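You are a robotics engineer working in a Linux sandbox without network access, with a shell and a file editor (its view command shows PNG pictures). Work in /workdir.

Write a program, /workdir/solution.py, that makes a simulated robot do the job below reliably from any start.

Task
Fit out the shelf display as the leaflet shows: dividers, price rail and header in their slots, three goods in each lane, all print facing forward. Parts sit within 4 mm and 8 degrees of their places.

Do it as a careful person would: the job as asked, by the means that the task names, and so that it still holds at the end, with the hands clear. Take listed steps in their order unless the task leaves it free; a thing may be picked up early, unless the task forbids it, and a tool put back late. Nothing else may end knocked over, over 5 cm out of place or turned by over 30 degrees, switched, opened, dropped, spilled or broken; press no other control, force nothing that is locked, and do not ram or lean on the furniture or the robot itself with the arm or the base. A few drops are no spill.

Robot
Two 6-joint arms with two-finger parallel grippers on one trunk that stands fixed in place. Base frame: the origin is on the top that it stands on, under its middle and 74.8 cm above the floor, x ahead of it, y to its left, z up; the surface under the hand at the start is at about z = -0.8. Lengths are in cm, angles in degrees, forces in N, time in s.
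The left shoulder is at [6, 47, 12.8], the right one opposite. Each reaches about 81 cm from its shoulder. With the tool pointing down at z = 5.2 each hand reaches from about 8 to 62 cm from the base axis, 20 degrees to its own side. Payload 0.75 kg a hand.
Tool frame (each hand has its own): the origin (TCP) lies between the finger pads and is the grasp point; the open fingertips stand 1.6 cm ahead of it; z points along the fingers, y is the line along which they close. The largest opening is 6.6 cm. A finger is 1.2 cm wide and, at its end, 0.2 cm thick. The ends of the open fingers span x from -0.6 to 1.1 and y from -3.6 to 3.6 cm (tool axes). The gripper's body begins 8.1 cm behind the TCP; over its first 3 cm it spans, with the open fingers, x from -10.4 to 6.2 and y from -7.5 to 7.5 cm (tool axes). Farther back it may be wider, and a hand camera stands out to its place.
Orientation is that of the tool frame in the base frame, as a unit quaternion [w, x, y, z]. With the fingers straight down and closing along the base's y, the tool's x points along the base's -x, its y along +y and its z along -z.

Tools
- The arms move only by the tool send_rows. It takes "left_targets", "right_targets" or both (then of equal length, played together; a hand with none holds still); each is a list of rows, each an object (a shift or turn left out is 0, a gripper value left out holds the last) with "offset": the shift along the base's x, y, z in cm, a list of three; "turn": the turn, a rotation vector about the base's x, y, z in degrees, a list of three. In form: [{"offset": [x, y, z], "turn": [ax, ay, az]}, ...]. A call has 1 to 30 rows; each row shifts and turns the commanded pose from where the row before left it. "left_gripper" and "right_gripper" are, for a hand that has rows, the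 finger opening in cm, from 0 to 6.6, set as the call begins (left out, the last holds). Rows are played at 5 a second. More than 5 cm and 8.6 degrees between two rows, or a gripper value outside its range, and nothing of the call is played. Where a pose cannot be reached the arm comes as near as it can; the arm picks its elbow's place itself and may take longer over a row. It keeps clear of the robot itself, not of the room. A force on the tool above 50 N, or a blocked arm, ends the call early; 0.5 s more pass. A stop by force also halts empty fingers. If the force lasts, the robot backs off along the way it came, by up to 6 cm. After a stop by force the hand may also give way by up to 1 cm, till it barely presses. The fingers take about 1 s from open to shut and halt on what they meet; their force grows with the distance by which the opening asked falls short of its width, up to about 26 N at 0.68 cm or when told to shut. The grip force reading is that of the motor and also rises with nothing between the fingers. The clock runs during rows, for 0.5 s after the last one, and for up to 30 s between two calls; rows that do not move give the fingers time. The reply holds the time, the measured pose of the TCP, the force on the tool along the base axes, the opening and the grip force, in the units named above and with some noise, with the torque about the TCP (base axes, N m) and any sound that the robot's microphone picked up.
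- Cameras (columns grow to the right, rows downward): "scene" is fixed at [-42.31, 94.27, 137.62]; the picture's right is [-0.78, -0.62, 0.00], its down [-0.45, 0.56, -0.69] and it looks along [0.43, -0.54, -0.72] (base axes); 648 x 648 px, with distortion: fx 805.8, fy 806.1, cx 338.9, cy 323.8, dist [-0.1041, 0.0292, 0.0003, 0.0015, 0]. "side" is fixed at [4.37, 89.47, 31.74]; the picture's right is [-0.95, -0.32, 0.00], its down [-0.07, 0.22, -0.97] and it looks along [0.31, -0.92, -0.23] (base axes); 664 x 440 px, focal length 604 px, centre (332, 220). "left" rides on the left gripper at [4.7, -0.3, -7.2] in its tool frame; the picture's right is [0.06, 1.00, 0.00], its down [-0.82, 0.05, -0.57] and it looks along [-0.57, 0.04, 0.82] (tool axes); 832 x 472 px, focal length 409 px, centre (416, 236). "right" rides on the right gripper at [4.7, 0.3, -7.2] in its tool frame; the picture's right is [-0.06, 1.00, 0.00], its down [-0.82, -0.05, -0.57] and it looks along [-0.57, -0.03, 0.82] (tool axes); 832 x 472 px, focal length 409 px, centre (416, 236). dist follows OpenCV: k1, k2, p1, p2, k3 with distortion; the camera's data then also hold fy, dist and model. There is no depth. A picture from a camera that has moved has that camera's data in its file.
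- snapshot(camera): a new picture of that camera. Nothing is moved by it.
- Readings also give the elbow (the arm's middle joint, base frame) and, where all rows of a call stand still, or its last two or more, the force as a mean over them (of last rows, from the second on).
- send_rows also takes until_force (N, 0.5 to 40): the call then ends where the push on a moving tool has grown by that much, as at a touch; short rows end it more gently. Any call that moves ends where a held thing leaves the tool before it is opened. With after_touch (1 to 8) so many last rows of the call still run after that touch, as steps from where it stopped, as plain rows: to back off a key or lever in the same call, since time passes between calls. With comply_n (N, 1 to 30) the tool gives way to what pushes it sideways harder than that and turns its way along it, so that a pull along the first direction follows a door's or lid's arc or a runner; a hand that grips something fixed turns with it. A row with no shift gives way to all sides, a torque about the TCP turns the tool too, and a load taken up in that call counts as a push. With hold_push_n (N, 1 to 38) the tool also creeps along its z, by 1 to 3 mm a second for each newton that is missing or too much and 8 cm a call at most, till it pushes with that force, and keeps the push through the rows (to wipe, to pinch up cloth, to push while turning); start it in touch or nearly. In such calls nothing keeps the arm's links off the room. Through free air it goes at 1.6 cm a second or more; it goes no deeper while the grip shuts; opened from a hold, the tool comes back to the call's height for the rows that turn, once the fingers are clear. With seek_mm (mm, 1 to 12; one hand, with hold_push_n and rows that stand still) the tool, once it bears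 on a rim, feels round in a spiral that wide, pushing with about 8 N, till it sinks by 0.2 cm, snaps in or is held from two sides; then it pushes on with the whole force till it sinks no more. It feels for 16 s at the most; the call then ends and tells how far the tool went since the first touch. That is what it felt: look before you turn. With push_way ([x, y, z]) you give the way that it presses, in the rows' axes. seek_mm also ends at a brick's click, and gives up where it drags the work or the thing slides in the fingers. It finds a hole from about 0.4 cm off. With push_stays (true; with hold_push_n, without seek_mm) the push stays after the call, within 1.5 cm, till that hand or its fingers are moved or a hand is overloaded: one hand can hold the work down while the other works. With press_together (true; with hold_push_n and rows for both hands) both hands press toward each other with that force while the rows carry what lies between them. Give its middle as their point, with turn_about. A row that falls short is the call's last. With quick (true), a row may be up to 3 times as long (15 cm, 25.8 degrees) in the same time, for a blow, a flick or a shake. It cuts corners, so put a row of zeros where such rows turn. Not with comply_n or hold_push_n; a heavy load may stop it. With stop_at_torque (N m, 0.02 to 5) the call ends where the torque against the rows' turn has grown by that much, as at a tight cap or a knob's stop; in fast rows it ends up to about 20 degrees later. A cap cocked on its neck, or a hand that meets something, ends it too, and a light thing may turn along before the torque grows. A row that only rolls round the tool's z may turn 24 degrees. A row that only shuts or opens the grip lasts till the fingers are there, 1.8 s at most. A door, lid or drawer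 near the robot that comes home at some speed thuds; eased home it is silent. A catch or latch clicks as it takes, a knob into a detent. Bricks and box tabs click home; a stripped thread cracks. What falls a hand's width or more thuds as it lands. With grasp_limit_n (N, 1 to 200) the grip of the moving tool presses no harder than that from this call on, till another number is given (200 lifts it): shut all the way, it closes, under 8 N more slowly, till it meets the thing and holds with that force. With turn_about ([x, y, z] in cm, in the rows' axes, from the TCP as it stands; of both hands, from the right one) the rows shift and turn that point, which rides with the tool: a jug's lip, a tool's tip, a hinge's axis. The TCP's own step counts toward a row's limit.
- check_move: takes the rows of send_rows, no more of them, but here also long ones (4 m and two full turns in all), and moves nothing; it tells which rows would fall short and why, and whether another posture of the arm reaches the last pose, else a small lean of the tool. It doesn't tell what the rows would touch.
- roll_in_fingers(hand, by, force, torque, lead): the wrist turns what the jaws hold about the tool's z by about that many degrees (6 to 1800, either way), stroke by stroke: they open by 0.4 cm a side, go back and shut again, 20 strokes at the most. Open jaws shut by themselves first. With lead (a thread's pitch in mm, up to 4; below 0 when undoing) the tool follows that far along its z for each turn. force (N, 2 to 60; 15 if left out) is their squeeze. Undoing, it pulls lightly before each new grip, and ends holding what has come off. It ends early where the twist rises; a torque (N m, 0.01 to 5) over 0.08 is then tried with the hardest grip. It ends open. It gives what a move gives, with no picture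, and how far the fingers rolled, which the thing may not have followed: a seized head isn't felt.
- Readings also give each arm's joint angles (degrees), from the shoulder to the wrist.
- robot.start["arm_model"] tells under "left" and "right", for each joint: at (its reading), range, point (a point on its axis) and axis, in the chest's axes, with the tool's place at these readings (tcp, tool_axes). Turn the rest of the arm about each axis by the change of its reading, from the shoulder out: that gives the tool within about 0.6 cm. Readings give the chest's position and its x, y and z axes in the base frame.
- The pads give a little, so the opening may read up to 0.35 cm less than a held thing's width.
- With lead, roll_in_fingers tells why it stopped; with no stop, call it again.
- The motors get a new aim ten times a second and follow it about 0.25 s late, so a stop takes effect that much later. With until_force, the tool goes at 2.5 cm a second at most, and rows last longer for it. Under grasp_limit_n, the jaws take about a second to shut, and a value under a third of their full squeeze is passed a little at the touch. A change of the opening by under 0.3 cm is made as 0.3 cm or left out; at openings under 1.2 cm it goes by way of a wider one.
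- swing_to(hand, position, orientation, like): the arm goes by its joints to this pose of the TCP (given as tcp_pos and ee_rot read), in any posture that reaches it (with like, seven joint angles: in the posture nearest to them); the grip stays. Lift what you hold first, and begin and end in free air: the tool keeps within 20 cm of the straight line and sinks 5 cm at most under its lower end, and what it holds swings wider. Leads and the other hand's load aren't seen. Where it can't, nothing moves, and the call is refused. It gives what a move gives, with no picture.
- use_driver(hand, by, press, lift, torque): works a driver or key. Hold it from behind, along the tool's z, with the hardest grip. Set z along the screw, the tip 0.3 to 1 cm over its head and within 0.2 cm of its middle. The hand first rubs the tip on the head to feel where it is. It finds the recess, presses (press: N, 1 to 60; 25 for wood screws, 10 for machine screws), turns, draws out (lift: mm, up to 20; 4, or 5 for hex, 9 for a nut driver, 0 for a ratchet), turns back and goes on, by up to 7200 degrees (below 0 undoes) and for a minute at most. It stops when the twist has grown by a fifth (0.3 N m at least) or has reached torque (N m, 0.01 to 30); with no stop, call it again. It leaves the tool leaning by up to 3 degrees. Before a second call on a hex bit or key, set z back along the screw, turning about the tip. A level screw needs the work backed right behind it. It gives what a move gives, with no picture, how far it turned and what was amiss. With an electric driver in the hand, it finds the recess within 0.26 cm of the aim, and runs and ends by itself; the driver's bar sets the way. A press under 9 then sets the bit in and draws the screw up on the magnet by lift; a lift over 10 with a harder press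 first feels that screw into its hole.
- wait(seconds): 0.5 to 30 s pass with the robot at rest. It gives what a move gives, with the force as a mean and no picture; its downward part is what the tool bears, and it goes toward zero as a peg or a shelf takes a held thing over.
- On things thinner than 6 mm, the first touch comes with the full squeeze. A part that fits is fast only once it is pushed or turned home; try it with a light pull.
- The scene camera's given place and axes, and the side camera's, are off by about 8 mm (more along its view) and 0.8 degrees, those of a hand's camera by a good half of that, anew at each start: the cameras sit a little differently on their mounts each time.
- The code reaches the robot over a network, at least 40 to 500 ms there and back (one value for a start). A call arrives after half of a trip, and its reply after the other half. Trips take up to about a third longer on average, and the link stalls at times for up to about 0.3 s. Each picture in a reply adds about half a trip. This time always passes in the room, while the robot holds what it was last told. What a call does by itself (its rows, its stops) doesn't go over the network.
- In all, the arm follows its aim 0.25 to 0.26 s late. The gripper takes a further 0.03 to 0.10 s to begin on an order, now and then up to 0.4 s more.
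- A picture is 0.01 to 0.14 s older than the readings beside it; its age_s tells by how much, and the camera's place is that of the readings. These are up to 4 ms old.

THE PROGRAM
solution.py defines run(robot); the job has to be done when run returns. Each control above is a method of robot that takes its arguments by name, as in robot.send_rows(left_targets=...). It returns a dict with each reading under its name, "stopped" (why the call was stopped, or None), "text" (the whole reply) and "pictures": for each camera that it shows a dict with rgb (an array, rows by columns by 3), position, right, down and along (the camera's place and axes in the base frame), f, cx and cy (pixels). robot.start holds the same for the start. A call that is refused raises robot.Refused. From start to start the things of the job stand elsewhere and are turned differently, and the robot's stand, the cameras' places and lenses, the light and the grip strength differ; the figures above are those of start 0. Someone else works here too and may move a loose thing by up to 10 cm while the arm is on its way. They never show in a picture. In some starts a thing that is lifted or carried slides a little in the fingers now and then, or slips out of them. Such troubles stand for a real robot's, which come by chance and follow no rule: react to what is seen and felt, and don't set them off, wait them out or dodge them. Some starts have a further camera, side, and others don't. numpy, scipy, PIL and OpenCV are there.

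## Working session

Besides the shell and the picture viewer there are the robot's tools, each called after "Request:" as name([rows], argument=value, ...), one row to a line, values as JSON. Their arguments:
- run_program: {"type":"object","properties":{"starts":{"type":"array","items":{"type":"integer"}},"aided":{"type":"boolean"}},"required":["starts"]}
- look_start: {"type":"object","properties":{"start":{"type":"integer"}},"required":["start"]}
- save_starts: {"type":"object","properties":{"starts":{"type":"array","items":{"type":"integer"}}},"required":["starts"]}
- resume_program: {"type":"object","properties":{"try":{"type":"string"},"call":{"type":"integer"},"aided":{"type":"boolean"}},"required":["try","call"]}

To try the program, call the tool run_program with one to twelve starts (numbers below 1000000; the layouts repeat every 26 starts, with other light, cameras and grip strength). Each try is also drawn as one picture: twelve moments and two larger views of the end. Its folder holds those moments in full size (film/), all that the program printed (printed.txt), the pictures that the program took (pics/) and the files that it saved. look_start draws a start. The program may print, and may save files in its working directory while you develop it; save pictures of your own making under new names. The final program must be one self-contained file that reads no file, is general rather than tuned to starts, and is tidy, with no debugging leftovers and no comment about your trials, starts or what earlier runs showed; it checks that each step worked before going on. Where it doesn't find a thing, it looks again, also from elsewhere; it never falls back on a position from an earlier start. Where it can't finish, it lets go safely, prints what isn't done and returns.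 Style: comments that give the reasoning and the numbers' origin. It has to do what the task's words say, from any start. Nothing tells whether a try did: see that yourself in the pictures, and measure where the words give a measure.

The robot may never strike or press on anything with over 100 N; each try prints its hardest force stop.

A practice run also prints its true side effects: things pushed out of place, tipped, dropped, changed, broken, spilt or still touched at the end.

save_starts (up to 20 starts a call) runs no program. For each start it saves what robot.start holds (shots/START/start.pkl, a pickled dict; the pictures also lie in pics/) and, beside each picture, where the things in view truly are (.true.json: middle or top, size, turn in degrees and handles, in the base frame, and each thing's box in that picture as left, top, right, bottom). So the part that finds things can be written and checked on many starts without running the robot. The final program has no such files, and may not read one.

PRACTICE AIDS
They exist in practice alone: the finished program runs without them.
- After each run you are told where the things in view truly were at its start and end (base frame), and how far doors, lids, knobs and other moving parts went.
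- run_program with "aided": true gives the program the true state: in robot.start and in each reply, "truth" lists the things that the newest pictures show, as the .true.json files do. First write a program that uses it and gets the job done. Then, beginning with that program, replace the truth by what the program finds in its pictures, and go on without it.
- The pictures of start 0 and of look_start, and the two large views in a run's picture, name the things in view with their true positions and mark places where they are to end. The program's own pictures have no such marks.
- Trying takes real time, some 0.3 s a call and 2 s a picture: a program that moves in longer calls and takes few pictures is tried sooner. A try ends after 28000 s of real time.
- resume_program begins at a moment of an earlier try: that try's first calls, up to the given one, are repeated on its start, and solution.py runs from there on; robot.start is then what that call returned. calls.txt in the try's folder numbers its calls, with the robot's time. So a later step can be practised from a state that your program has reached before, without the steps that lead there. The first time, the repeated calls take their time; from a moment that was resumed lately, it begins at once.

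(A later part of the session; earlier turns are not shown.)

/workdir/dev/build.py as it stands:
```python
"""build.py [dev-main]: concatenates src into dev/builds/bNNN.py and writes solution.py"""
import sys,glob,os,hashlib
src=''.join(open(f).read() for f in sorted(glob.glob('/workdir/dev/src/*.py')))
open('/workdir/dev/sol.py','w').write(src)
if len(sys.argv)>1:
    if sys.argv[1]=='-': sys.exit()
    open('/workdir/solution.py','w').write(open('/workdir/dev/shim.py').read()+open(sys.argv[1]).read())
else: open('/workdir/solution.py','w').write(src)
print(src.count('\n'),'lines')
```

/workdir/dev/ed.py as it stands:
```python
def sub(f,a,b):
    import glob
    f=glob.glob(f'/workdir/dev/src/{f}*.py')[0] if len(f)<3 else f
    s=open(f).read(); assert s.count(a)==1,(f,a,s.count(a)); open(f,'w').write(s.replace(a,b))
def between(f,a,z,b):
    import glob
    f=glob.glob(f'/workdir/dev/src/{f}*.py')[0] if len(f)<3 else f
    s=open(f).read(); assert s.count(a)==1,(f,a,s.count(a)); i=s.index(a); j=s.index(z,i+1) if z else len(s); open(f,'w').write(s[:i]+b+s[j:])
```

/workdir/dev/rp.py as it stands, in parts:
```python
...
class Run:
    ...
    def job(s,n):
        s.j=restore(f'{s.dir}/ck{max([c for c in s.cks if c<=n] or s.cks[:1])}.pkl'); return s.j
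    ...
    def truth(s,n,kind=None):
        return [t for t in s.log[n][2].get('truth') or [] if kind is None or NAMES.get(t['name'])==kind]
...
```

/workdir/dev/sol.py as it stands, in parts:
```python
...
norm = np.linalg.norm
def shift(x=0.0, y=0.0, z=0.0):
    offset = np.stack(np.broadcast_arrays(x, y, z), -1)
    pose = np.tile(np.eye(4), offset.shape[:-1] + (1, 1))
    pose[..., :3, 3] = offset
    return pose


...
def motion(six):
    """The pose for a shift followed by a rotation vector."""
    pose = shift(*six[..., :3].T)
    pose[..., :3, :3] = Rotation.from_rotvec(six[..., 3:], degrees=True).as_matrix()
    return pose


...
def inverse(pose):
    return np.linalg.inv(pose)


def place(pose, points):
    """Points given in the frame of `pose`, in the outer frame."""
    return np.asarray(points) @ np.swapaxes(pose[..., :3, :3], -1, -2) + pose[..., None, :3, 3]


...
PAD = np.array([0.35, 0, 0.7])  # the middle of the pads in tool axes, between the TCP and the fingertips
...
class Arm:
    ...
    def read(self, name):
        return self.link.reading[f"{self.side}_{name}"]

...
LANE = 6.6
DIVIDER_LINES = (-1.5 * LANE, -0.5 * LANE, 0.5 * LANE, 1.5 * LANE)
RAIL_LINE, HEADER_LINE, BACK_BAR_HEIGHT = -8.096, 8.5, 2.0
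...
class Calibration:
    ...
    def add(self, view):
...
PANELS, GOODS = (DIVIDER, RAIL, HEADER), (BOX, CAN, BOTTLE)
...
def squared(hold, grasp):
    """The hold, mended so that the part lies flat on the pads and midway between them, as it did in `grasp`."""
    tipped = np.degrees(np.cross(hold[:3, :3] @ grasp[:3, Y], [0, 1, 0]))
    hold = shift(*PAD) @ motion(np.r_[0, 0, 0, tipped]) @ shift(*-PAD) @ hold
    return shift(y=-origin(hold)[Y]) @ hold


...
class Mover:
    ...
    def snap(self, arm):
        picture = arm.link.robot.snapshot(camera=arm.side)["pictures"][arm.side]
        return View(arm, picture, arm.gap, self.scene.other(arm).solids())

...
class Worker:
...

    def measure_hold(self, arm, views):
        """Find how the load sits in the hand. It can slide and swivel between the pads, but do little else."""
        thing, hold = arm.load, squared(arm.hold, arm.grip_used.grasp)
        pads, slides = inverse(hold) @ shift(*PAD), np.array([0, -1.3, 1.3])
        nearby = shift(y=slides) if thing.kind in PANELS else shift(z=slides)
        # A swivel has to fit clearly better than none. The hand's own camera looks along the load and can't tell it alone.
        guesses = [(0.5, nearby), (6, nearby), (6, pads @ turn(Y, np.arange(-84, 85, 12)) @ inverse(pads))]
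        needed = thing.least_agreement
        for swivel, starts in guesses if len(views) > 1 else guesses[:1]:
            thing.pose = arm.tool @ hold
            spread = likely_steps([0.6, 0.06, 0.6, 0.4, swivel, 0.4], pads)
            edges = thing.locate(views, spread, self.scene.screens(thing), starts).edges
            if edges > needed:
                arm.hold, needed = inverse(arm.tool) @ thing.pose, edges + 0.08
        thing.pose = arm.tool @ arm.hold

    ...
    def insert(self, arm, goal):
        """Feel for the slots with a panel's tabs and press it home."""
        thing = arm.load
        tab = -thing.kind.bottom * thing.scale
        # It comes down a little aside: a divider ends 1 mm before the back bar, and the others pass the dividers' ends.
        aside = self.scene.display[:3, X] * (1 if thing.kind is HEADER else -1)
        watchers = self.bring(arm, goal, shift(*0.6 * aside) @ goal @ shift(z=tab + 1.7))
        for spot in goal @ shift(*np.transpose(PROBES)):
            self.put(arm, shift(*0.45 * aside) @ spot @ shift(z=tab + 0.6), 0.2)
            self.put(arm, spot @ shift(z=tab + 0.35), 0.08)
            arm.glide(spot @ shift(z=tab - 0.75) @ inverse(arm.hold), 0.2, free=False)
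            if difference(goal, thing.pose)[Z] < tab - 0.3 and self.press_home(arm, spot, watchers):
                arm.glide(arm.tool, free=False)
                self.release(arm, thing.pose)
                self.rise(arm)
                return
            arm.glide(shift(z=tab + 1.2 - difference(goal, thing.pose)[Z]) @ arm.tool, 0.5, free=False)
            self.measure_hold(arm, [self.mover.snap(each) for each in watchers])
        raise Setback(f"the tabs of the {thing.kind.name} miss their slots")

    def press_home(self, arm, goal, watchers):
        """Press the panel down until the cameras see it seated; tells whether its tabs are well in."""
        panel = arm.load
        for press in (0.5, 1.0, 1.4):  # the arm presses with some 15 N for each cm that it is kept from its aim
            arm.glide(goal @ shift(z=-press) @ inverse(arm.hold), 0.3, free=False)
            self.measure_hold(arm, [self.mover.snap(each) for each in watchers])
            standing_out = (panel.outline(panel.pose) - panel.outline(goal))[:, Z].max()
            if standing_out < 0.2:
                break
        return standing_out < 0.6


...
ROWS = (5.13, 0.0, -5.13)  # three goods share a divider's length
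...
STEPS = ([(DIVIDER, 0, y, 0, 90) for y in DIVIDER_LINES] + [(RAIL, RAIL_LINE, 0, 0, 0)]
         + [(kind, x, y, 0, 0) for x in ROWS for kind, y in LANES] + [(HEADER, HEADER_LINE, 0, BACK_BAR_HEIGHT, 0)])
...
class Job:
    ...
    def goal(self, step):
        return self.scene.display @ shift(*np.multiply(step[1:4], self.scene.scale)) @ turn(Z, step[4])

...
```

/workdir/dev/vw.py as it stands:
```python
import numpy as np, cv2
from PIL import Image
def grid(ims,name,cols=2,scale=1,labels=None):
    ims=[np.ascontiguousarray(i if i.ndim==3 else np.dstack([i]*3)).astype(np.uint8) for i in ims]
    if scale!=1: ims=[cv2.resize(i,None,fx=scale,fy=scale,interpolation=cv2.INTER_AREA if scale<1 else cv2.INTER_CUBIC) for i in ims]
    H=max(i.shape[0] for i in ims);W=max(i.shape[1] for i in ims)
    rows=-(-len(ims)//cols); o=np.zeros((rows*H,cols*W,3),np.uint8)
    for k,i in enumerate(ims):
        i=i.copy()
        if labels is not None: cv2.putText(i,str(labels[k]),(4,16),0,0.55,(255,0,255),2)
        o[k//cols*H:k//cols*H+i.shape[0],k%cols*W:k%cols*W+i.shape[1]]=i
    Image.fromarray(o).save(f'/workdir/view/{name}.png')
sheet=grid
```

```bash
cd /workdir/dev; cat > e12.py <<'EOF'
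from ed import *
between('k','    def measure_hold(self, arm, views):','        # A swivel has to fit','''    def measure_hold(self, arm, views, sideways=1.0):
        """Find how the load sits in the hand. It can slide and swivel between the pads, but do little else.

        `sideways` is how far it may have slid that way, as a share of how far up or down.
        """
        thing, hold = arm.load, squared(arm.hold, arm.grip_used.grasp)
        pads, slides = inverse(hold) @ shift(*PAD), np.array([0, -1.3, 1.3])
        nearby = shift(y=slides * sideways) if thing.kind in PANELS else shift(z=slides)
''')
sub('k','''swivel, 0.4], pads)
''','''swivel, 0.4], pads)
            spread[:3, Y] *= sideways
''')
sub('k','''            self.measure_hold(arm, [self.mover.snap(each) for each in watchers])
        raise''','''            self.measure_give(arm, watchers)
        raise''')
sub('k','''            self.measure_hold(arm, [self.mover.snap(each) for each in watchers])
            standing''','''            self.measure_give(arm, watchers)
            standing''')
sub('k','''    def press_home(''','''    def measure_give(self, arm, watchers):
        """See how far a panel has given way in the fingers. Pressing it down hardly moves it along its length."""
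        self.measure_hold(arm, [self.mover.snap(each) for each in watchers], sideways=0.15)

    def press_home(''')
EOF
PYTHONPATH=. python3 e12.py && python3 build.py && ls -la /workdir/solution.py; du -sh /workdir/runs; df -h /workdir | tail -1; cat shim.py; cat jd.py
```

```text
2256 lines
-rw-r--r-- 1 agent agent 120237 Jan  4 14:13 /workdir/solution.py
4.4G	/workdir/runs
/dev/vda        252G  6.0G   76G   8% /
import os
os.environ['OPENBLAS_NUM_THREADS']='1'
import sys,pickle,time,traceback
sys.path.insert(0,'/workdir/dev')
import sol
from sol import *
from devtools import *
def run(robot):
    rec=Recorder(robot)
    try: main(rec)
    except BaseException:
        traceback.print_exc(file=sys.stdout); print(traceback.format_exc()[-500:],file=rec.stdout)
    finally: rec.close()
"""jd.py PREFIX: judge runs by the truth in their logs (aided), list setbacks"""
from rp import *
import collections
for d in sorted(glob.glob(f'/workdir/runs/{sys.argv[1]}_*'),key=lambda d:int(d.split('start')[-1].split('_')[0])):
    if not os.path.exists(d+'/log.pkl'): print(d,'no log'); continue
    R=Run(os.path.basename(d)); out=open(d+'/out.txt').read(); s=''
    if R.cks and 'fitted out' in out and R.log[max(R.log)][2].get('truth') is not None:
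        j=R.job(9999); S=j.scene; P=[];Q=[];A=[];K=[]
        for st in STEPS:
            g=j.goal(st); c=place(g,[[0,0,(st[0].bottom+st[0].height)/2*S.scale]])[0]
            for n in sorted(R.log,reverse=True):
                T=[t for t in R.truth(n,st[0].name) if norm(c-t['centre'])<2.2]
                if T: break
            P.append(c);Q.append(T[0]['centre']);A.append(max(abs(wrap(T[0]['yaw']+90-heading(g))),T[0]['tilt'])); K.append(st[0])
        P=np.array(P);Q=np.array(Q); pan=np.array([k in PANELS for k in K])
        G=motion(least_squares(lambda x:((place(motion(x),P)-Q)*np.where(pan[:,None],1,[0,0,1])).ravel(),np.zeros(6),loss='cauchy',f_scale=.07).x)
        E=norm(place(G,P)-Q,axis=1); k=np.argsort(-E)[:3]
        s='worst '+' '.join(f'{K[i].name[:3]}{i}:{E[i]:.2f}' for i in k) + str(((Q-place(G,P))[k[0]]@S.display[:3,:3]).round(2))+f' ang {max(A):.0f}({K[int(np.argmax(A))].name[:3]})'
    notes=collections.Counter(); first={}
    for n,(name,a,r) in R.log.items():
        for l in r['text'].split('\n'):
            if l and not re.match(r'(t:|left_|right_|chest|.*joints allow|taken|hardest|stops so|heard: .*click)',l):
                k=re.sub(r'.*\(row \d+: |; short.*|; the comm.*|stopped in row \d+','',l)[:80]; notes[k]+=1; first.setdefault(k,n)
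    sb=collections.defaultdict(list)
    for n,w in re.findall(r'^SETBACK (\d+) (.{0,60})',out,re.M): sb[w].append(int(n))
    print('==',os.path.basename(d),'DONE' if 'fitted out' in out else 'CRASH' if 'Traceback' in out else 'FAIL',s,re.findall(r'^calls \d+',out,re.M))
    for w,n in sb.items(): print('    SB',w,n[:4],len(n) if len(n)>4 else '')
    for w,n in notes.items(): print('    note',first[w],w,n)
```

```bash
cd /workdir; rm -rf runs/00*/pics runs/01*/pics runs/02[0-6]*/pics; du -sh runs
```

```text
4.4G	runs
```

Request:
run_program(starts=[53,54,55,56,57,58])

```text
start 53: the program ran to its end; ended at 1992 s after 824 calls; force stops 0; side effects: none; picture: runs/032_start53/film.png
truly, at the start (base frame, cm): shelf divider middle [28.9, 31.4, 2.8], turned 1.0 degrees; shelf divider middle [28.9, 27.6, 2.8], turned 1.0 degrees; shelf divider middle [29.0, 23.8, 2.8], turned 1.0 degrees; shelf divider middle [29.0, 20.0, 2.8], turned 1.0 degrees; price rail middle [41.7, 25.9, 1.8], turned -89.0 degrees; header board middle [46.2, 26.0, 9.5], turned -89.0 degrees; dish soap bottle middle [31.2, -23.0, 6.2], turned -157.0 degrees; dish soap bottle middle [21.8, -47.0, 6.2], turned -27.0 degrees; dish soap bottle middle [46.4, -18.1, 6.2], turned 92.0 degrees; scouring powder can middle [22.4, 4.5, 5.1], turned 48.0 degrees; scouring powder can middle [34.0, -34.1, 5.1], turned -90.0 degrees; scouring powder can middle [53.4, -32.7, 5.1], turned 176.0 degrees; soap pad box middle [29.4, -42.0, 4.2], turned -173.0 degrees; soap pad box middle [17.4, -31.4, 4.2], turned -97.0 degrees; soap pad box middle [42.8, -41.6, 4.2], turned -166.0 degrees; leaflet middle [60.0, -5.8, 12.4], turned -89.0 degrees
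truly, at the end (base frame, cm): shelf divider middle [34.7, 6.2, 2.8], turned 1.0 degrees; shelf divider middle [34.9, -0.1, 2.8], turned 1.0 degrees; shelf divider middle [34.9, -6.3, 2.8], turned 1.0 degrees; shelf divider middle [35.0, -12.6, 2.8], turned 1.0 degrees; price rail middle [27.2, -3.3, 1.8], turned -89.0 degrees; header board middle [42.9, -3.1, 9.5], turned -89.0 degrees; dish soap bottle middle [39.7, 3.3, 7.7], turned -88.0 degrees; dish soap bottle middle [30.1, 3.0, 7.7], turned -89.0 degrees; dish soap bottle middle [34.9, 2.9, 7.7], turned -89.0 degrees; scouring powder can middle [29.8, -3.2, 6.7], turned -88.0 degrees; scouring powder can middle [39.8, -3.2, 6.7], turned -89.0 degrees; scouring powder can middle [34.7, -3.0, 6.7], turned -89.0 degrees; soap pad box middle [35.1, -9.5, 5.7], turned -89.0 degrees; soap pad box middle [30.1, -9.4, 5.7], turned -89.0 degrees; soap pad box middle [39.8, -9.3, 5.7], turned -89.0 degrees; leaflet middle [60.0, -5.8, 12.4], turned -89.0 degrees
The display is fitted out.

start 54: the program ran to its end; ended at 2324 s after 915 calls; force stops 0; side effects: none; picture: runs/032_start54/film.png
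truly, at the start (base frame, cm): shelf divider middle [33.5, 27.5, 2.7], turned -1.0 degrees; shelf divider middle [33.4, 23.8, 2.7], turned -1.0 degrees; shelf divider middle [33.3, 20.0, 2.7], turned -1.0 degrees; shelf divider middle [33.3, 16.2, 2.7], turned -1.0 degrees; price rail middle [46.1, 21.6, 1.7], turned -91.0 degrees; header board middle [50.6, 21.5, 9.4], turned -91.0 degrees; dish soap bottle middle [16.5, -5.7, 6.1], turned -24.0 degrees; dish soap bottle middle [40.0, -55.4, 6.1], turned -110.0 degrees; dish soap bottle middle [29.0, -56.2, 6.1], turned -100.0 degrees; scouring powder can middle [39.1, -30.4, 5.0], turned 133.0 degrees; scouring powder can middle [13.6, -21.3, 5.0], turned 179.0 degrees; scouring powder can middle [24.7, -14.7, 5.0], turned 71.0 degrees; soap pad box middle [24.9, -30.7, 4.1], turned -27.0 degrees; soap pad box middle [48.2, -30.6, 4.1], turned 77.0 degrees; soap pad box middle [41.4, -38.3, 4.1], turned -112.0 degrees; leaflet middle [63.3, -10.7, 13.5], turned -91.0 degrees
truly, at the end (base frame, cm): shelf divider middle [38.5, 2.2, 2.7], turned -1.0 degrees; shelf divider middle [38.4, -4.1, 2.7], turned -1.0 degrees; shelf divider middle [38.2, -16.6, 2.7], turned -1.0 degrees; shelf divider middle [38.3, -10.3, 2.7], turned -1.0 degrees; price rail middle [30.7, -7.0, 1.7], turned -91.0 degrees; header board middle [46.4, -7.4, 9.4], turned -91.0 degrees; dish soap bottle middle [43.2, -1.1, 7.6], turned -87.0 degrees; dish soap bottle middle [38.4, -1.2, 7.6], turned -90.0 degrees; dish soap bottle middle [33.7, -0.9, 7.6], turned -91.0 degrees; scouring powder can middle [43.3, -7.3, 6.5], turned -91.0 degrees; scouring powder can middle [38.3, -7.2, 6.5], turned -91.0 degrees; scouring powder can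 middle [33.4, -7.1, 6.5], turned -91.0 degrees; soap pad box middle [38.2, -13.4, 5.6], turned -91.0 degrees; soap pad box middle [33.4, -13.4, 5.6], turned -96.0 degrees; soap pad box middle [43.2, -13.6, 5.6], turned -91.0 degrees; leaflet middle [63.3, -10.7, 13.5], turned -91.0 degrees
The display is fitted out.

start 55: the program ran to its end; ended at 2105 s after 951 calls; force stops 0; side effects: none; picture: runs/032_start55/film.png
truly, at the start (base frame, cm): shelf divider middle [25.9, 37.6, 3.5], turned 5.0 degrees; shelf divider middle [26.2, 33.5, 3.5], turned 5.0 degrees; shelf divider middle [26.6, 29.4, 3.5], turned 5.0 degrees; shelf divider middle [26.9, 25.2, 3.5], turned 5.0 degrees; price rail middle [38.9, 32.5, 2.3], turned -85.0 degrees; header board middle [43.8, 32.9, 10.8], turned -85.0 degrees; dish soap bottle middle [30.1, -39.7, 7.2], turned 22.0 degrees; dish soap bottle middle [18.6, -32.7, 7.2], turned 168.0 degrees; dish soap bottle middle [25.1, -23.5, 7.2], turned -139.0 degrees; scouring powder can middle [12.8, -2.8, 6.0], turned 63.0 degrees; scouring powder can middle [35.0, -18.1, 6.0], turned 138.0 degrees; scouring powder can middle [44.6, -17.6, 6.0], turned 58.0 degrees; soap pad box middle [43.4, -39.8, 5.0], turned -13.0 degrees; soap pad box middle [20.1, -14.4, 5.0], turned 56.0 degrees; soap pad box middle [52.7, -33.8, 5.0], turned -7.0 degrees; leaflet middle [59.5, 2.1, 12.9], turned -85.0 degrees
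truly, at the end (base frame, cm): shelf divider middle [33.4, 13.2, 3.5], turned 5.0 degrees; shelf divider middle [35.2, -7.4, 3.5], turned 5.0 degrees; shelf divider middle [34.0, 6.4, 3.5], turned 5.0 degrees; shelf divider middle [34.6, -0.4, 3.5], turned 5.0 degrees; price rail middle [26.0, 2.3, 2.3], turned -85.0 degrees; header board middle [43.1, 3.7, 10.8], turned -85.0 degrees; dish soap bottle middle [28.5, 9.3, 8.8], turned -86.0 degrees; dish soap bottle middle [33.8, 9.7, 8.8], turned -86.0 degrees; dish soap bottle middle [39.0, 10.3, 8.8], turned -89.0 degrees; scouring powder can middle [34.4, 3.2, 7.7], turned -86.0 degrees; scouring powder can middle [39.5, 3.4, 7.7], turned -83.0 degrees; scouring powder can middle [29.0, 2.7, 7.7], turned -85.0 degrees; soap pad box middle [29.6, -4.2, 6.6], turned -85.0 degrees; soap pad box middle [40.3, -3.5, 6.6], turned -85.0 degrees; soap pad box middle [34.8, -3.7, 6.6], turned -85.0 degrees
The display is fitted out.

start 56: the program ran to its end; ended at 1740 s after 784 calls; force stops 0; side effects: none; picture: runs/032_start56/film.png
truly, at the start (base frame, cm): shelf divider middle [31.4, 35.5, 3.0], turned 3.0 degrees; shelf divider middle [31.6, 31.4, 3.0], turned 3.0 degrees; shelf divider middle [31.8, 27.4, 3.0], turned 3.0 degrees; shelf divider middle [32.1, 23.3, 3.0], turned 3.0 degrees; price rail middle [44.3, 30.1, 1.9], turned -87.0 degrees; header board middle [49.1, 30.4, 10.1], turned -87.0 degrees; dish soap bottle middle [37.7, -31.8, 6.6], turned -73.0 degrees; dish soap bottle middle [26.8, -31.3, 6.6], turned 154.0 degrees; dish soap bottle middle [45.9, -15.6, 6.6], turned 22.0 degrees; scouring powder can middle [16.1, 7.0, 5.5], turned -178.0 degrees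; scouring powder can middle [22.4, -2.6, 5.5], turned -108.0 degrees; scouring powder can middle [46.3, -23.6, 5.5], turned 46.0 degrees; soap pad box middle [17.0, -22.7, 4.4], turned -56.0 degrees; soap pad box middle [33.8, -20.4, 4.4], turned -111.0 degrees; soap pad box middle [58.8, -38.2, 4.4], turned 65.0 degrees; leaflet middle [64.3, 2.1, 13.1], turned -87.0 degrees
truly, at the end (base frame, cm): shelf divider middle [38.3, 10.8, 3.0], turned 3.0 degrees; shelf divider middle [38.7, 4.1, 3.0], turned 3.0 degrees; shelf divider middle [39.5, -9.2, 3.0], turned 3.0 degrees; shelf divider middle [39.1, -2.6, 3.0], turned 3.0 degrees; price rail middle [30.7, 0.3, 1.9], turned -87.0 degrees; header board middle [47.5, 1.2, 10.1], turned -87.0 degrees; dish soap bottle middle [43.8, 7.8, 8.2], turned -86.0 degrees; dish soap bottle middle [38.6, 7.4, 8.2], turned -87.0 degrees; dish soap bottle middle [33.4, 7.1, 8.2], turned -87.0 degrees; scouring powder can middle [33.8, 0.4, 7.1], turned -86.0 degrees; scouring powder can middle [44.0, 0.9, 7.1], turned -87.0 degrees; scouring powder can middle [38.9, 0.7, 7.1], turned -86.0 degrees; soap pad box middle [34.1, -6.3, 6.1], turned -87.0 degrees; soap pad box middle [44.4, -5.6, 6.1], turned -86.0 degrees; soap pad box middle [39.3, -6.0, 6.1], turned -87.0 degrees
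The display is fitted out.

start 57: the program ran to its end; ended at 2607 s after 1186 calls; force stops 0; side effects: none; picture: runs/032_start57/film.png
truly, at the start (base frame, cm): shelf divider middle [26.2, 33.3, 3.5], turned 2.0 degrees; shelf divider middle [26.4, 29.0, 3.5], turned 2.0 degrees; shelf divider middle [26.5, 24.7, 3.5], turned 2.0 degrees; shelf divider middle [26.7, 20.4, 3.5], turned 2.0 degrees; price rail middle [38.9, 27.3, 2.4], turned -88.0 degrees; header board middle [44.0, 27.5, 11.1], turned -88.0 degrees; dish soap bottle middle [58.5, -34.0, 7.4], turned 180.0 degrees; dish soap bottle middle [13.2, -22.6, 7.4], turned 136.0 degrees; dish soap bottle middle [25.2, -47.8, 7.4], turned 8.0 degrees; scouring powder can middle [10.5, -7.5, 6.2], turned -97.0 degrees; scouring powder can middle [20.1, -36.6, 6.2], turned -11.0 degrees; scouring powder can middle [39.7, -31.1, 6.2], turned 77.0 degrees; soap pad box middle [37.5, -21.7, 5.1], turned -77.0 degrees; soap pad box middle [30.6, -36.6, 5.1], turned -124.0 degrees; soap pad box middle [42.1, -42.5, 5.1], turned 77.0 degrees; leaflet middle [58.1, -5.1, 13.5], turned -89.0 degrees
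truly, at the end (base frame, cm): shelf divider middle [32.7, 8.7, 3.5], turned 2.0 degrees; shelf divider middle [32.9, 1.6, 3.5], turned 2.0 degrees; shelf divider middle [33.5, -12.6, 3.5], turned 2.0 degrees; shelf divider middle [33.2, -5.5, 3.5], turned 2.0 degrees; price rail middle [24.3, -2.2, 2.4], turned -88.0 degrees; header board middle [42.4, -1.7, 11.1], turned -88.0 degrees; dish soap bottle middle [32.7, 5.1, 9.1], turned -88.0 degrees; dish soap bottle middle [38.4, 5.4, 9.1], turned -87.0 degrees; dish soap bottle middle [27.1, 5.1, 9.1], turned -87.0 degrees; scouring powder can middle [38.6, -1.7, 7.9], turned -88.0 degrees; scouring powder can middle [27.6, -2.0, 7.9], turned -88.0 degrees; scouring powder can middle [33.1, -1.9, 7.9], turned -91.0 degrees; soap pad box middle [38.9, -8.8, 6.8], turned -88.0 degrees; soap pad box middle [33.3, -8.9, 6.8], turned -87.0 degrees; soap pad box middle [27.7, -9.1, 6.8], turned -87.0 degrees; leaflet middle [58.1, -5.1, 13.5], turned -89.0 degrees
The display is fitted out.

start 58: the program ran to its end; ended at 1841 s after 818 calls; force stops 0; side effects: none; picture: runs/032_start58/film.png
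truly, at the start (base frame, cm): shelf divider middle [32.0, 27.0, 3.2], turned -5.0 degrees; shelf divider middle [31.6, 22.9, 3.2], turned -5.0 degrees; shelf divider middle [31.3, 18.8, 3.2], turned -5.0 degrees; shelf divider middle [30.9, 14.6, 3.2], turned -5.0 degrees; price rail middle [43.9, 19.8, 2.1], turned -95.0 degrees; header board middle [48.9, 19.4, 10.6], turned -95.0 degrees; dish soap bottle middle [31.7, -42.7, 6.9], turned -51.0 degrees; dish soap bottle middle [23.0, -37.9, 6.9], turned -161.0 degrees; dish soap bottle middle [27.7, -27.9, 6.9], turned 81.0 degrees; scouring powder can middle [18.2, -15.2, 5.8], turned 107.0 degrees; scouring powder can middle [30.2, -54.2, 5.8], turned -112.0 degrees; scouring powder can middle [36.3, -34.3, 5.8], turned -54.0 degrees; soap pad box middle [10.6, -27.8, 4.7], turned -88.0 degrees; soap pad box middle [17.3, -56.5, 4.7], turned 62.0 degrees; soap pad box middle [44.8, -52.3, 4.7], turned 11.0 degrees; leaflet middle [55.9, -16.4, 12.0], turned -90.0 degrees
truly, at the end (base frame, cm): shelf divider middle [35.4, 1.7, 3.2], turned -5.0 degrees; shelf divider middle [34.8, -5.1, 3.2], turned -5.0 degrees; shelf divider middle [33.6, -18.8, 3.2], turned -5.0 degrees; shelf divider middle [34.2, -11.9, 3.2], turned -5.0 degrees; price rail middle [26.1, -7.8, 2.1], turned -95.0 degrees; header board middle [43.6, -9.2, 10.6], turned -95.0 degrees; dish soap bottle middle [40.3, -2.2, 8.6], turned -95.0 degrees; dish soap bottle middle [29.9, -1.2, 8.6], turned -95.0 degrees; dish soap bottle middle [35.0, -1.6, 8.6], turned -94.0 degrees; scouring powder can middle [34.4, -8.4, 7.4], turned -93.0 degrees; scouring powder can middle [29.3, -8.0, 7.4], turned -95.0 degrees; scouring powder can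 middle [39.8, -8.9, 7.4], turned -95.0 degrees; soap pad box middle [28.7, -15.0, 6.4], turned -95.0 degrees; soap pad box middle [33.9, -15.4, 6.4], turned -95.0 degrees; soap pad box middle [39.2, -15.8, 6.4], turned -95.0 degrees; leaflet middle [55.9, -16.4, 12.0], turned -90.0 degrees
The display is fitted out.
```

```bash
cd /workdir; ls runs/032_start53; cat runs/032_start53/printed.txt | head; ls runs/032_start53/film; head -5 runs/032_start53/calls.txt; du -sh runs/032*
```

```text
calls.txt
film
film.png
pics
printed.txt
solution.py
The display is fitted out.
00_0s.png
01_62s.png
02_109s.png
03_202s.png
04_331s.png
05_457s.png
06_716s.png
07_931s.png
08_1147s.png
09_1416s.png
10_1661s.png
11_1992s.png
1 0.9 s swing_to
2 3.9 s send_rows
3 4.1 s snapshot
4 8.8 s send_rows
5 9.0 s snapshot
85M	runs/032_start53
96M	runs/032_start54
92M	runs/032_start55
97M	runs/032_start56
151M	runs/032_start57
110M	runs/032_start58
```

View /workdir/runs/032_start57/film.png

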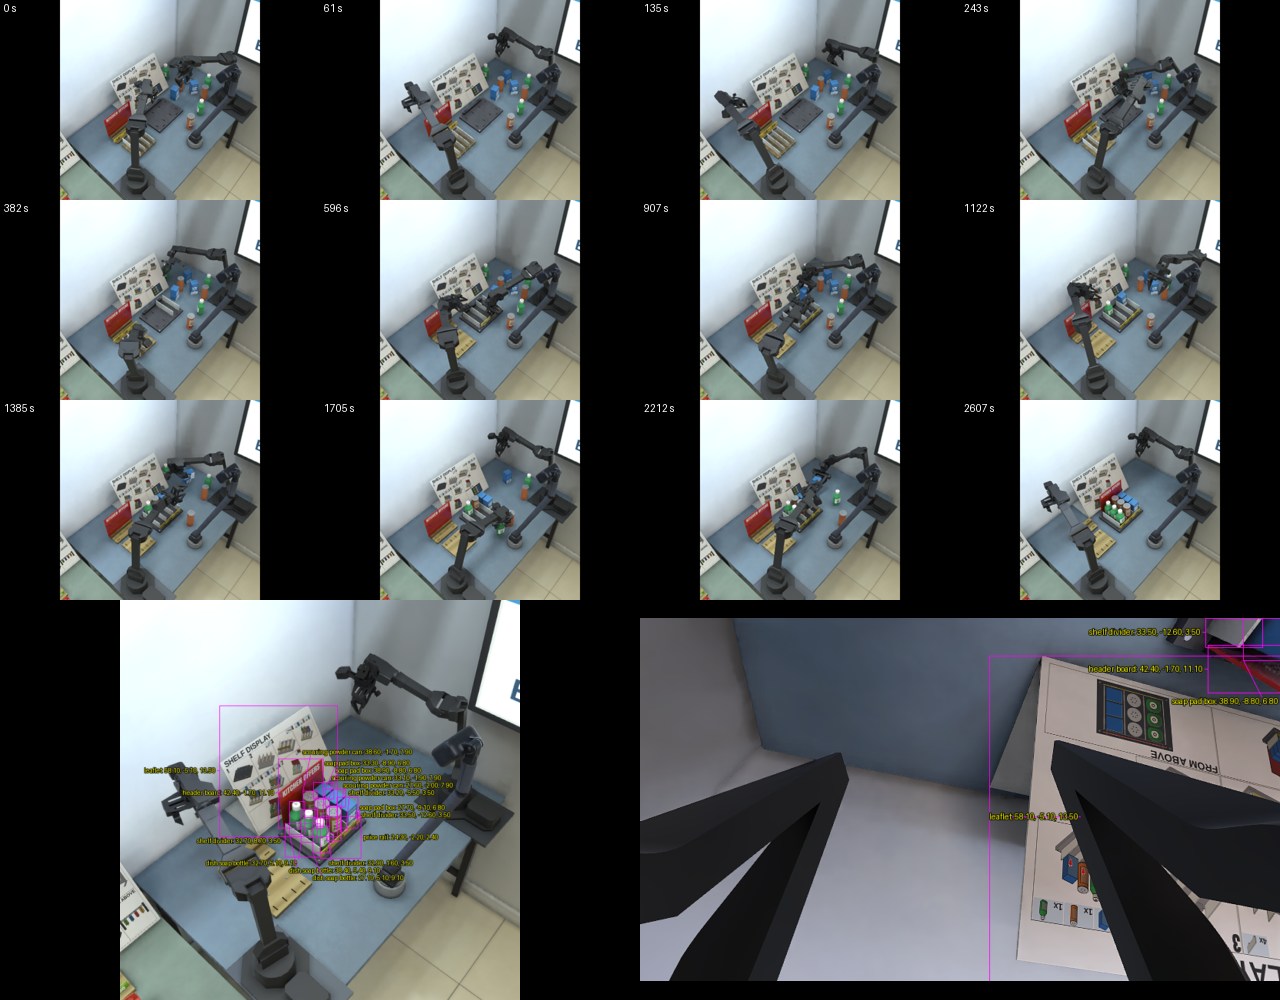

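```bash
cd /workdir/dev; cat > ju.py <<'EOF'
"""ju.py: judge end lists on stdin: name then 15 x (x y z turn)"""
import sys,numpy as np
from scipy.optimize import least_squares
from sol import DIVIDER_LINES,RAIL_LINE,HEADER_LINE,ROWS,LANE
for l in sys.stdin:
    if not l.strip(): continue
    n,*v=l.replace(',',' ').replace(';',' ').split(); v=np.array(v,float).reshape(15,4)
    d=v[:4][np.argsort(v[:4,1])]; P=np.array([(0,y) for y in sorted(DIVIDER_LINES)]+[(RAIL_LINE,0),(HEADER_LINE,0)]); Q=np.vstack([d,v[4:6]])
    def f(p,P): c,s=np.cos(p[2]),np.sin(p[2]); return p[3]*np.asarray(P)@np.array([[c,s],[-s,c]])+p[:2]
    p=least_squares(lambda p:(f(p,P)-Q[:,:2]).ravel(),[*d[:,:2].mean(0),0,1],loss='cauchy',f_scale=.07).x; a=np.degrees(p[2])
    pe=np.linalg.norm(f(p,P)-Q[:,:2],axis=1); E=[];used=set()
    for k,y in enumerate([LANE]*3+[0]*3+[-LANE]*3):
        e=np.linalg.norm(f(p,[(x,y) for x in ROWS])-v[6+k,:2],axis=1); E.append(e.min()); used.add((y,e.argmin()))
    top=np.median(v[6:,2]-p[3]*np.repeat([7.1,6,5],3))
    dz=v[:,2]-top-p[3]*np.array([1.95]*4+[.85,9]+[7.1]*3+[6]*3+[5]*3)
    A=np.r_[(v[:4,3]-a+90)%180-90,(v[4:,3]+90-a+180)%360-180]
    print(n,f'scale {p[3]:.3f} places {len(used)} panels {pe.max()*10:.1f} mm goods',(np.array(E)*10).round(1),f'dz {np.abs(dz).max()*10:.1f}@{np.abs(dz).argmax()} turn {np.abs(A).max():.0f}@{np.abs(A).argmax()}')
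EOF
python3 ju.py <<'EOF'
53 34.7 6.2 2.8 1 34.9 -0.1 2.8 1 34.9 -6.3 2.8 1 35 -12.6 2.8 1 27.2 -3.3 1.8 -89 42.9 -3.1 9.5 -89 39.7 3.3 7.7 -88 30.1 3 7.7 -89 34.9 2.9 7.7 -89 29.8 -3.2 6.7 -88 39.8 -3.2 6.7 -89 34.7 -3 6.7 -89 35.1 -9.5 5.7 -89 30.1 -9.4 5.7 -89 39.8 -9.3 5.7 -89
54 38.5 2.2 2.7 -1 38.4 -4.1 2.7 -1 38.2 -16.6 2.7 -1 38.3 -10.3 2.7 -1 30.7 -7 1.7 -91 46.4 -7.4 9.4 -91 43.2 -1.1 7.6 -87 38.4 -1.2 7.6 -90 33.7 -0.9 7.6 -91 43.3 -7.3 6.5 -91 38.3 -7.2 6.5 -91 33.4 -7.1 6.5 -91 38.2 -13.4 5.6 -91 33.4 -13.4 5.6 -96 43.2 -13.6 5.6 -91
55 33.4 13.2 3.5 5 35.2 -7.4 3.5 5 34 6.4 3.5 5 34.6 -0.4 3.5 5 26 2.3 2.3 -85 43.1 3.7 10.8 -85 28.5 9.3 8.8 -86 33.8 9.7 8.8 -86 39 10.3 8.8 -89 34.4 3.2 7.7 -86 39.5 3.4 7.7 -83 29 2.7 7.7 -85 29.6 -4.2 6.6 -85 40.3 -3.5 6.6 -85 34.8 -3.7 6.6 -85
56 38.3 10.8 3 3 38.7 4.1 3 3 39.5 -9.2 3 3 39.1 -2.6 3 3 30.7 0.3 1.9 -87 47.5 1.2 10.1 -87 43.8 7.8 8.2 -86 38.6 7.4 8.2 -87 33.4 7.1 8.2 -87 33.8 0.4 7.1 -86 44 0.9 7.1 -87 38.9 0.7 7.1 -86 34.1 -6.3 6.1 -87 44.4 -5.6 6.1 -86 39.3 -6 6.1 -87
57 32.7 8.7 3.5 2 32.9 1.6 3.5 2 33.5 -12.6 3.5 2 33.2 -5.5 3.5 2 24.3 -2.2 2.4 -88 42.4 -1.7 11.1 -88 32.7 5.1 9.1 -88 38.4 5.4 9.1 -87 27.1 5.1 9.1 -87 38.6 -1.7 7.9 -88 27.6 -2 7.9 -88 33.1 -1.9 7.9 -91 38.9 -8.8 6.8 -88 33.3 -8.9 6.8 -87 27.7 -9.1 6.8 -87
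58 35.4 1.7 3.2 -5 34.8 -5.1 3.2 -5 33.6 -18.8 3.2 -5 34.2 -11.9 3.2 -5 26.1 -7.8 2.1 -95 43.6 -9.2 10.6 -95 40.3 -2.2 8.6 -95 29.9 -1.2 8.6 -95 35 -1.6 8.6 -94 34.4 -8.4 7.4 -93 29.3 -8 7.4 -95 39.8 -8.9 7.4 -95 28.7 -15 6.4 -95 33.9 -15.4 6.4 -95 39.2 -15.8 6.4 -95
EOF
grep -n "LANE\b.*=\|DIVIDER_LINES =\|RAIL_LINE\b.*=\|BACK_BAR" src/e_calib.py | head; ls ../shots | head -50
```

```text
53 scale 0.948 places 9 panels 0.9 mm goods [1.9 1.9 2.  2.1 1.  2.6 1.6 1.2 0.9] dz 0.4@9 turn 1@6
54 scale 0.948 places 9 panels 0.6 mm goods [1.5 2.6 1.  0.9 0.5 0.9 0.6 0.5 1.2] dz 0.5@9 turn 5@13
55 scale 1.036 places 9 panels 1.6 mm goods [0.8 1.2 0.6 2.3 1.2 1.7 0.8 1.6 1.6] dz 0.4@9 turn 4@8
56 scale 1.013 places 9 panels 0.6 mm goods [1.1 1.  0.9 1.1 1.9 0.7 0.9 0.8 0.9] dz 0.4@5 turn 1@6
57 scale 1.079 places 9 panels 1.8 mm goods [1.4 0.6 2.3 0.6 1.5 0.6 1.  1.7 1.7] dz 0.6@4 turn 3@11
58 scale 1.040 places 9 panels 3.0 mm goods [1.3 1.3 1.2 1.5 1.3 0.8 1.5 0.5 0.3] dz 0.4@9 turn 2@9
13:LANE = 6.6
14:DIVIDER_LINES = (-1.5 * LANE, -0.5 * LANE, 0.5 * LANE, 1.5 * LANE)
15:RAIL_LINE, HEADER_LINE, BACK_BAR_HEIGHT = -8.096, 8.5, 2.0
20:                 + [(HEADER_LINE, y, BACK_BAR_HEIGHT, 0.177, 1.044) for y in (-LANE, LANE)])
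0
1
10
11
13
14
15
16
17
18
19
2
20
21
22
23
24
25
3
4
5
6
7
8
9
```

```bash
cd /workdir/dev; cat rp.py; cat t44.py; ls ../runs | tr '\n' ' '
```

```text
"""Replay helpers: rebuild views and truth of a finished run."""
import sys,pickle,glob,re,os
sys.path.insert(0,'/workdir/dev')
import sol
from sol import *
from devtools import *
from vw import sheet
class Run:
    def __init__(s,run):
        s.dir=f'/workdir/runs/{run}'; s.log={n:(name,a,r) for n,name,a,r in pickle.load(open(s.dir+'/log.pkl','rb'))}
        s.cks=sorted(int(re.findall(r'ck(\d+)',f)[0]) for f in glob.glob(s.dir+'/ck*.pkl'))
    def job(s,n):
        s.j=restore(f'{s.dir}/ck{max([c for c in s.cks if c<=n] or s.cks[:1])}.pkl'); return s.j
    def reading(s,n):
        while 'left_tcp_pos' not in s.log[n][2]: n-=1
        return s.log[n][2]
    def view(s,n):
        side=s.log[n][1]['camera']; sc=s.j.scene; arm=[a for a in sc.arms if a.side==side][0]; arm.link.reading=s.reading(n)
        f=f'{s.dir}/own/{n:03d}_{side}.png'; rgb=np.ascontiguousarray(cv2.imread(f)[...,::-1]); PATHS[finger(rgb)]=f
        P=arm.read_tool@arm.given_mount
        return View(arm,dict(rgb=rgb,position=origin(P),right=P[:3,0],down=P[:3,1],along=P[:3,2]),arm.gap,sc.other(arm).solids())
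    def truth(s,n,kind=None):
        return [t for t in s.log[n][2].get('truth') or [] if kind is None or NAMES.get(t['name'])==kind]
def overlay(v,things,screens=(),crop=False,z=2,reach=.3):
    im=cv2.resize(np.clip(v.rgb*1.2,0,255).astype(np.uint8),None,fx=z,fy=z); allp=[]
    P=lambda q:tuple(((q+.5)*z-.5).round().astype(int).tolist())
    for t in things:
        pts=place(t.pose,t.kind.shape.outline(origin(inverse(t.pose)@v.pose)/t.scale)[0]*t.scale); pts=v.project(pts[v.sees(pts,screens)]); allp+=list(pts)
        for q in pts: cv2.circle(im,P(q),2,(0,255,255),-1)
    if crop:
        if allp: lo=np.maximum(np.min(allp,0)-35,0).astype(int)*z; hi=(np.max(allp,0)+35).astype(int)*z; im=im[lo[1]:hi[1],lo[0]:hi[0]]
        f=min(1,400/max(im.shape)); im=cv2.resize(im,None,fx=f,fy=f,interpolation=cv2.INTER_AREA)
    return im
"""when panels start to lean"""
from rp import *
for d in sorted(glob.glob(f'/workdir/runs/{sys.argv[1]}_*')):
  R=Run(os.path.basename(d))
  if not R.cks: continue
  j=R.job(0); S=j.scene; out=open(d+'/out.txt').read(); s=''
  cks=[(int(n),s) for n,s in re.findall(r'^CK (\d+) (\S+)',out,re.M)]
  acts=[(int(a),int(b),w) for a,b,w in re.findall(r'^ *(\d+)-(\d+) +(release|rise|press_home|land|put|take|come_over|look|close_on) ',out,re.M)]
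  for i,st in enumerate(STEPS[:5]):
    g=origin(j.goal(st)); last=0; m=0
    for n in sorted(R.log):
      T=[t for t in R.truth(n,st[0].name) if norm(g[:2]-t['centre'][:2])<1.2 and t['foot_top_z'][0]<g[2]-.5]
      if T:
        t=T[0]['tilt']
        if (t>3)!=(last>3): s+=f" {i}:{m}-{n}:{t}{[w for a,b,w in acts if a<n<=b][-1:]}{[c[1:4] for k,c in cks if k<n][-1]}".replace("'",'')
        last=t; m=n
  print(d[14:],s)
025_start1 025_start2 025_start23 025_start3 025_start4 025_start5 025_start6 025_start8 026_start10 026_start11 026_start13 026_start14 026_start15 026_start3 026_start7 026_start9 027_start42 027_start43 027_start44 027_start45 027_start46 027_start47 027_start48 027_start50 027_start51 028_start42 029_start42 030_start29 030_start31 030_start34 030_start37 030_start40 030_start44 030_start49 030_start52 031_start5 031_start6 032_start53 032_start54 032_start55 032_start56 032_start57 032_start58 
```

```bash
cd /workdir/dev; cat > t45.py <<'EOF'
"""final offsets of the panels' middles in the display's axes"""
from rp import *
np.set_printoptions(linewidth=200,suppress=True)
for d in sorted(glob.glob(f'/workdir/runs/{sys.argv[1]}_*')):
    if not os.path.exists(d+'/log.pkl'): continue
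    out=open(d+'/out.txt').read()
    if 'fitted out' not in out: continue
    R=Run(os.path.basename(d)); j=R.job(9999); S=j.scene; P=[];Q=[];A=[]
    for st in STEPS:
        g=j.goal(st); c=place(g,[[0,0,(st[0].bottom+st[0].height)/2*S.scale]])[0]
        for n in sorted(R.log,reverse=True):
            T=[t for t in R.truth(n,st[0].name) if norm(c-t['centre'])<2.2]
            if T: break
        P.append(c);Q.append(T[0]['centre']);A.append(T[0]['tilt'])
    P=np.array(P);Q=np.array(Q); pan=np.arange(15)<5
    G=motion(least_squares(lambda x:((place(motion(x),P)-Q)*np.where(pan[:,None],1,[0,0,1])).ravel(),np.zeros(6),loss='cauchy',f_scale=.07).x)
    E=(Q-place(G,P))@S.display[:3,:3]*10
    print(d[14:],'div',E[:4,1].round(1),A[:4],'rail',E[4].round(1),A[4],'hdr',E[14].round(1),A[14],re.findall(r'OFF header (.*)',out)[-1])
EOF
python3 t45.py '0[23]?'
```

```text
025_start1 div [-0.4  0.   0.5 -0.1] [0, 0, 0, 0] rail [-0.9  0.   0.2] 0 hdr [ 2.6 -0.5  0. ] 2 [ 0.11  0.01 -0.04 -0.24  1.58  0.02]
025_start2 div [-0.   0.5 -0.  -0.5] [0, 0, 0, 0] rail [0.1 0.  0.3] 0 hdr [-0.  -0.4  0.2] 0 [ 0.    0.02 -0.04 -0.32  0.02 -0.03]
025_start23 div [ 0.5 -0.4 -0.3 -0.2] [0, 0, 0, 0] rail [-0.2  1.  -0.1] 0 hdr [ 2.5 -0.8 -0.2] 2 [ 0.09 -0.05 -0.01  0.1   1.47 -0.05]
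025_start4 div [ 0.8 -0.2 -0.2 -0.1] [0, 0, 0, 0] rail [0.  0.1 0.1] 0 hdr [-2.6 -0.7 -0.3] 2 [-0.08 -0.4  -0.08 -1.87 -1.36 -0.02]
025_start6 div [ 0.6 -0.7  0.1 -0.1] [0, 0, 0, 0] rail [-0.5  0.   0.2] 0 hdr [ 0.1 -0.3  0.5] 0 [-0.1   0.06  0.    0.07  0.21  0.31]
026_start10 div [-2.6  0.4 -1.8  0.1] [6, 0, 6, 0] rail [-0.2  0.1  0.2] 0 hdr [-0.6  0.  -0. ] 0 [-0.02 -0.12  0.03 -0.2  -0.13  0.21]
026_start13 div [-0.2 -0.   0.2 -0.7] [0, 0, 0, 0] rail [-0.1  0.7  0. ] 0 hdr [ 1.3 -0.8  0.1] 1 [ 0.07  0.06 -0.02  0.34  1.35 -0.11]
026_start15 div [-0.2 -0.3  0.7 -0.4] [0, 0, 0, 0] rail [-0.3  1.2 -0.1] 0 hdr [-0.6 -0.4  0.1] 0 [ 0.09  0.14 -0.02  0.95 -0.19 -0.03]
026_start7 div [ 0.   1.9 -0.  -1. ] [0, 6, 0, 0] rail [0.3 0.1 0.7] 0 hdr [-0.2 -0.   0.4] 0 [-0.    0.01 -0.05  0.1  -0.07 -0.  ]
026_start9 div [-2.7  2.6 -0.2  0.1] [6, 6, 0, 0] rail [-0.1  0.1  0.1] 0 hdr [ 0.9 -0.1 -0.3] 0 [-0.02  0.02  0.03 -0.23  0.09 -0.05]
027_start43 div [-0.5 -0.1  0.   0.2] [0, 0, 0, 0] rail [-0.   0.3  0.2] 0 hdr [-0.4  0.2  0. ] 0 [-0.01  0.01 -0.03 -0.24  0.05  0.24]
027_start45 div [ 0.2 -0.4 -1.   0.5] [0, 0, 0, 0] rail [0.1 0.2 0.1] 0 hdr [ 2.7 -0.9  0.2] 2 [ 0.1  -0.2  -0.06 -0.72  1.33 -0.08]
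027_start46 div [-0.1  0.2 -0.4  0.9] [0, 0, 0, 0] rail [-0.1 -0.2  0.2] 0 hdr [ 0.2  0.2 -0. ] 0 [ 0.04 -0.01 -0.02 -0.23 -0.17  0.05]
027_start47 div [ 0.4 -0.1 -0.7 -0.1] [0, 0, 0, 0] rail [0.1 0.3 0.3] 0 hdr [1.8 0.6 0.4] 1 [ 0.19 -0.12 -0.03 -0.73  0.66 -0.05]
027_start48 div [ 0.2 -0.  -0.1 -0.3] [0, 0, 0, 0] rail [-0.   0.3  0.1] 0 hdr [2.2 0.1 0. ] 2 [ 0.14 -0.05 -0.07 -0.24  1.18 -0.02]
027_start50 div [ 0.8  0.  -0.6 -0.2] [0, 0, 0, 0] rail [-0.2  0.2 -0. ] 0 hdr [ 0.1  0.  -0.3] 0 [ 0.03 -0.03  0.09 -0.15  0.08 -0.28]
027_start51 div [-0.1  0.5  0.1 -0.3] [0, 0, 0, 0] rail [-0. -0.  0.] 0 hdr [0.1 0.1 0.1] 0 [-0.04  0.08 -0.06 -0.21  0.02  0.03]
029_start42 div [-0.  -0.1  1.  -0. ] [0, 0, 5, 0] rail [-0.7 -0.3 -0.4] 0 hdr [-0.2 -1.3 -0.3] 0 [-0.06 -0.05 -0.12 -0.55 -0.07  0.04]
030_start29 div [ 0.2 -0.  -0.2 -0.3] [0, 0, 0, 0] rail [-0.6  0.3 -0.2] 0 hdr [2.1 0.2 0. ] 1 [ 0.05 -0.05 -0.01 -0.3   1.66 -0.2 ]
030_start31 div [-3.   0.   3.1  0.1] [6, 0, 6, 0] rail [ 0.1 -0.1  0.4] 0 hdr [ 0.4 -0.9 -0. ] 0 [ 0.09 -0.1  -0.01 -0.1   0.04  0.23]
030_start34 div [-1.3  1.2 -0.3 -0. ] [4, 0, 0, 0] rail [ 0.3  0.5 -0.3] 0 hdr [ 0.7  1.4 -0. ] 0 [ 0.29  0.1  -0.13 -0.21 -0.52 -0.56]
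030_start37 div [-0.1 -0.1  0.8 -0.5] [0, 0, 0, 0] rail [-0.3  0.1 -0.1] 0 hdr [ 2.2  1.2 -0.1] 2 [ 0.12 -0.05 -0.05 -0.34  1.41 -0.02]
030_start40 div [-1.6 -0.1  3.4  0.9] [5, 0, 6, 0] rail [-4.3 -0.1  4.4] 16 hdr [-0.3 -0.9 -0.1] 0 [-0.02 -0.19  0.11 -1.32 -0.11  0.3 ]
030_start44 div [ 0.3 -0.1 -2.3 -0.7] [0, 0, 6, 0] rail [0.1 0.8 0.4] 0 hdr [1.3 0.1 0.6] 1 [-0.03 -0.08 -0.   -0.42  1.36 -0.07]
030_start49 div [ 0.7 -0.2 -0.  -0.9] [0, 0, 0, 0] rail [-0.3  0.2 -0.1] 0 hdr [ 1.6  0.4 -0.2] 1 [ 0.03 -0.08  0.01 -0.32  1.49 -0.04]
030_start52 div [ 0.8 -0.3  2.7 -0.4] [0, 0, 6, 0] rail [-0.1  0.   0.3] 0 hdr [ 0.3 -0.9  0.4] 0 [-0.15 -0.08 -0.07  0.03  0.43  0.28]
```

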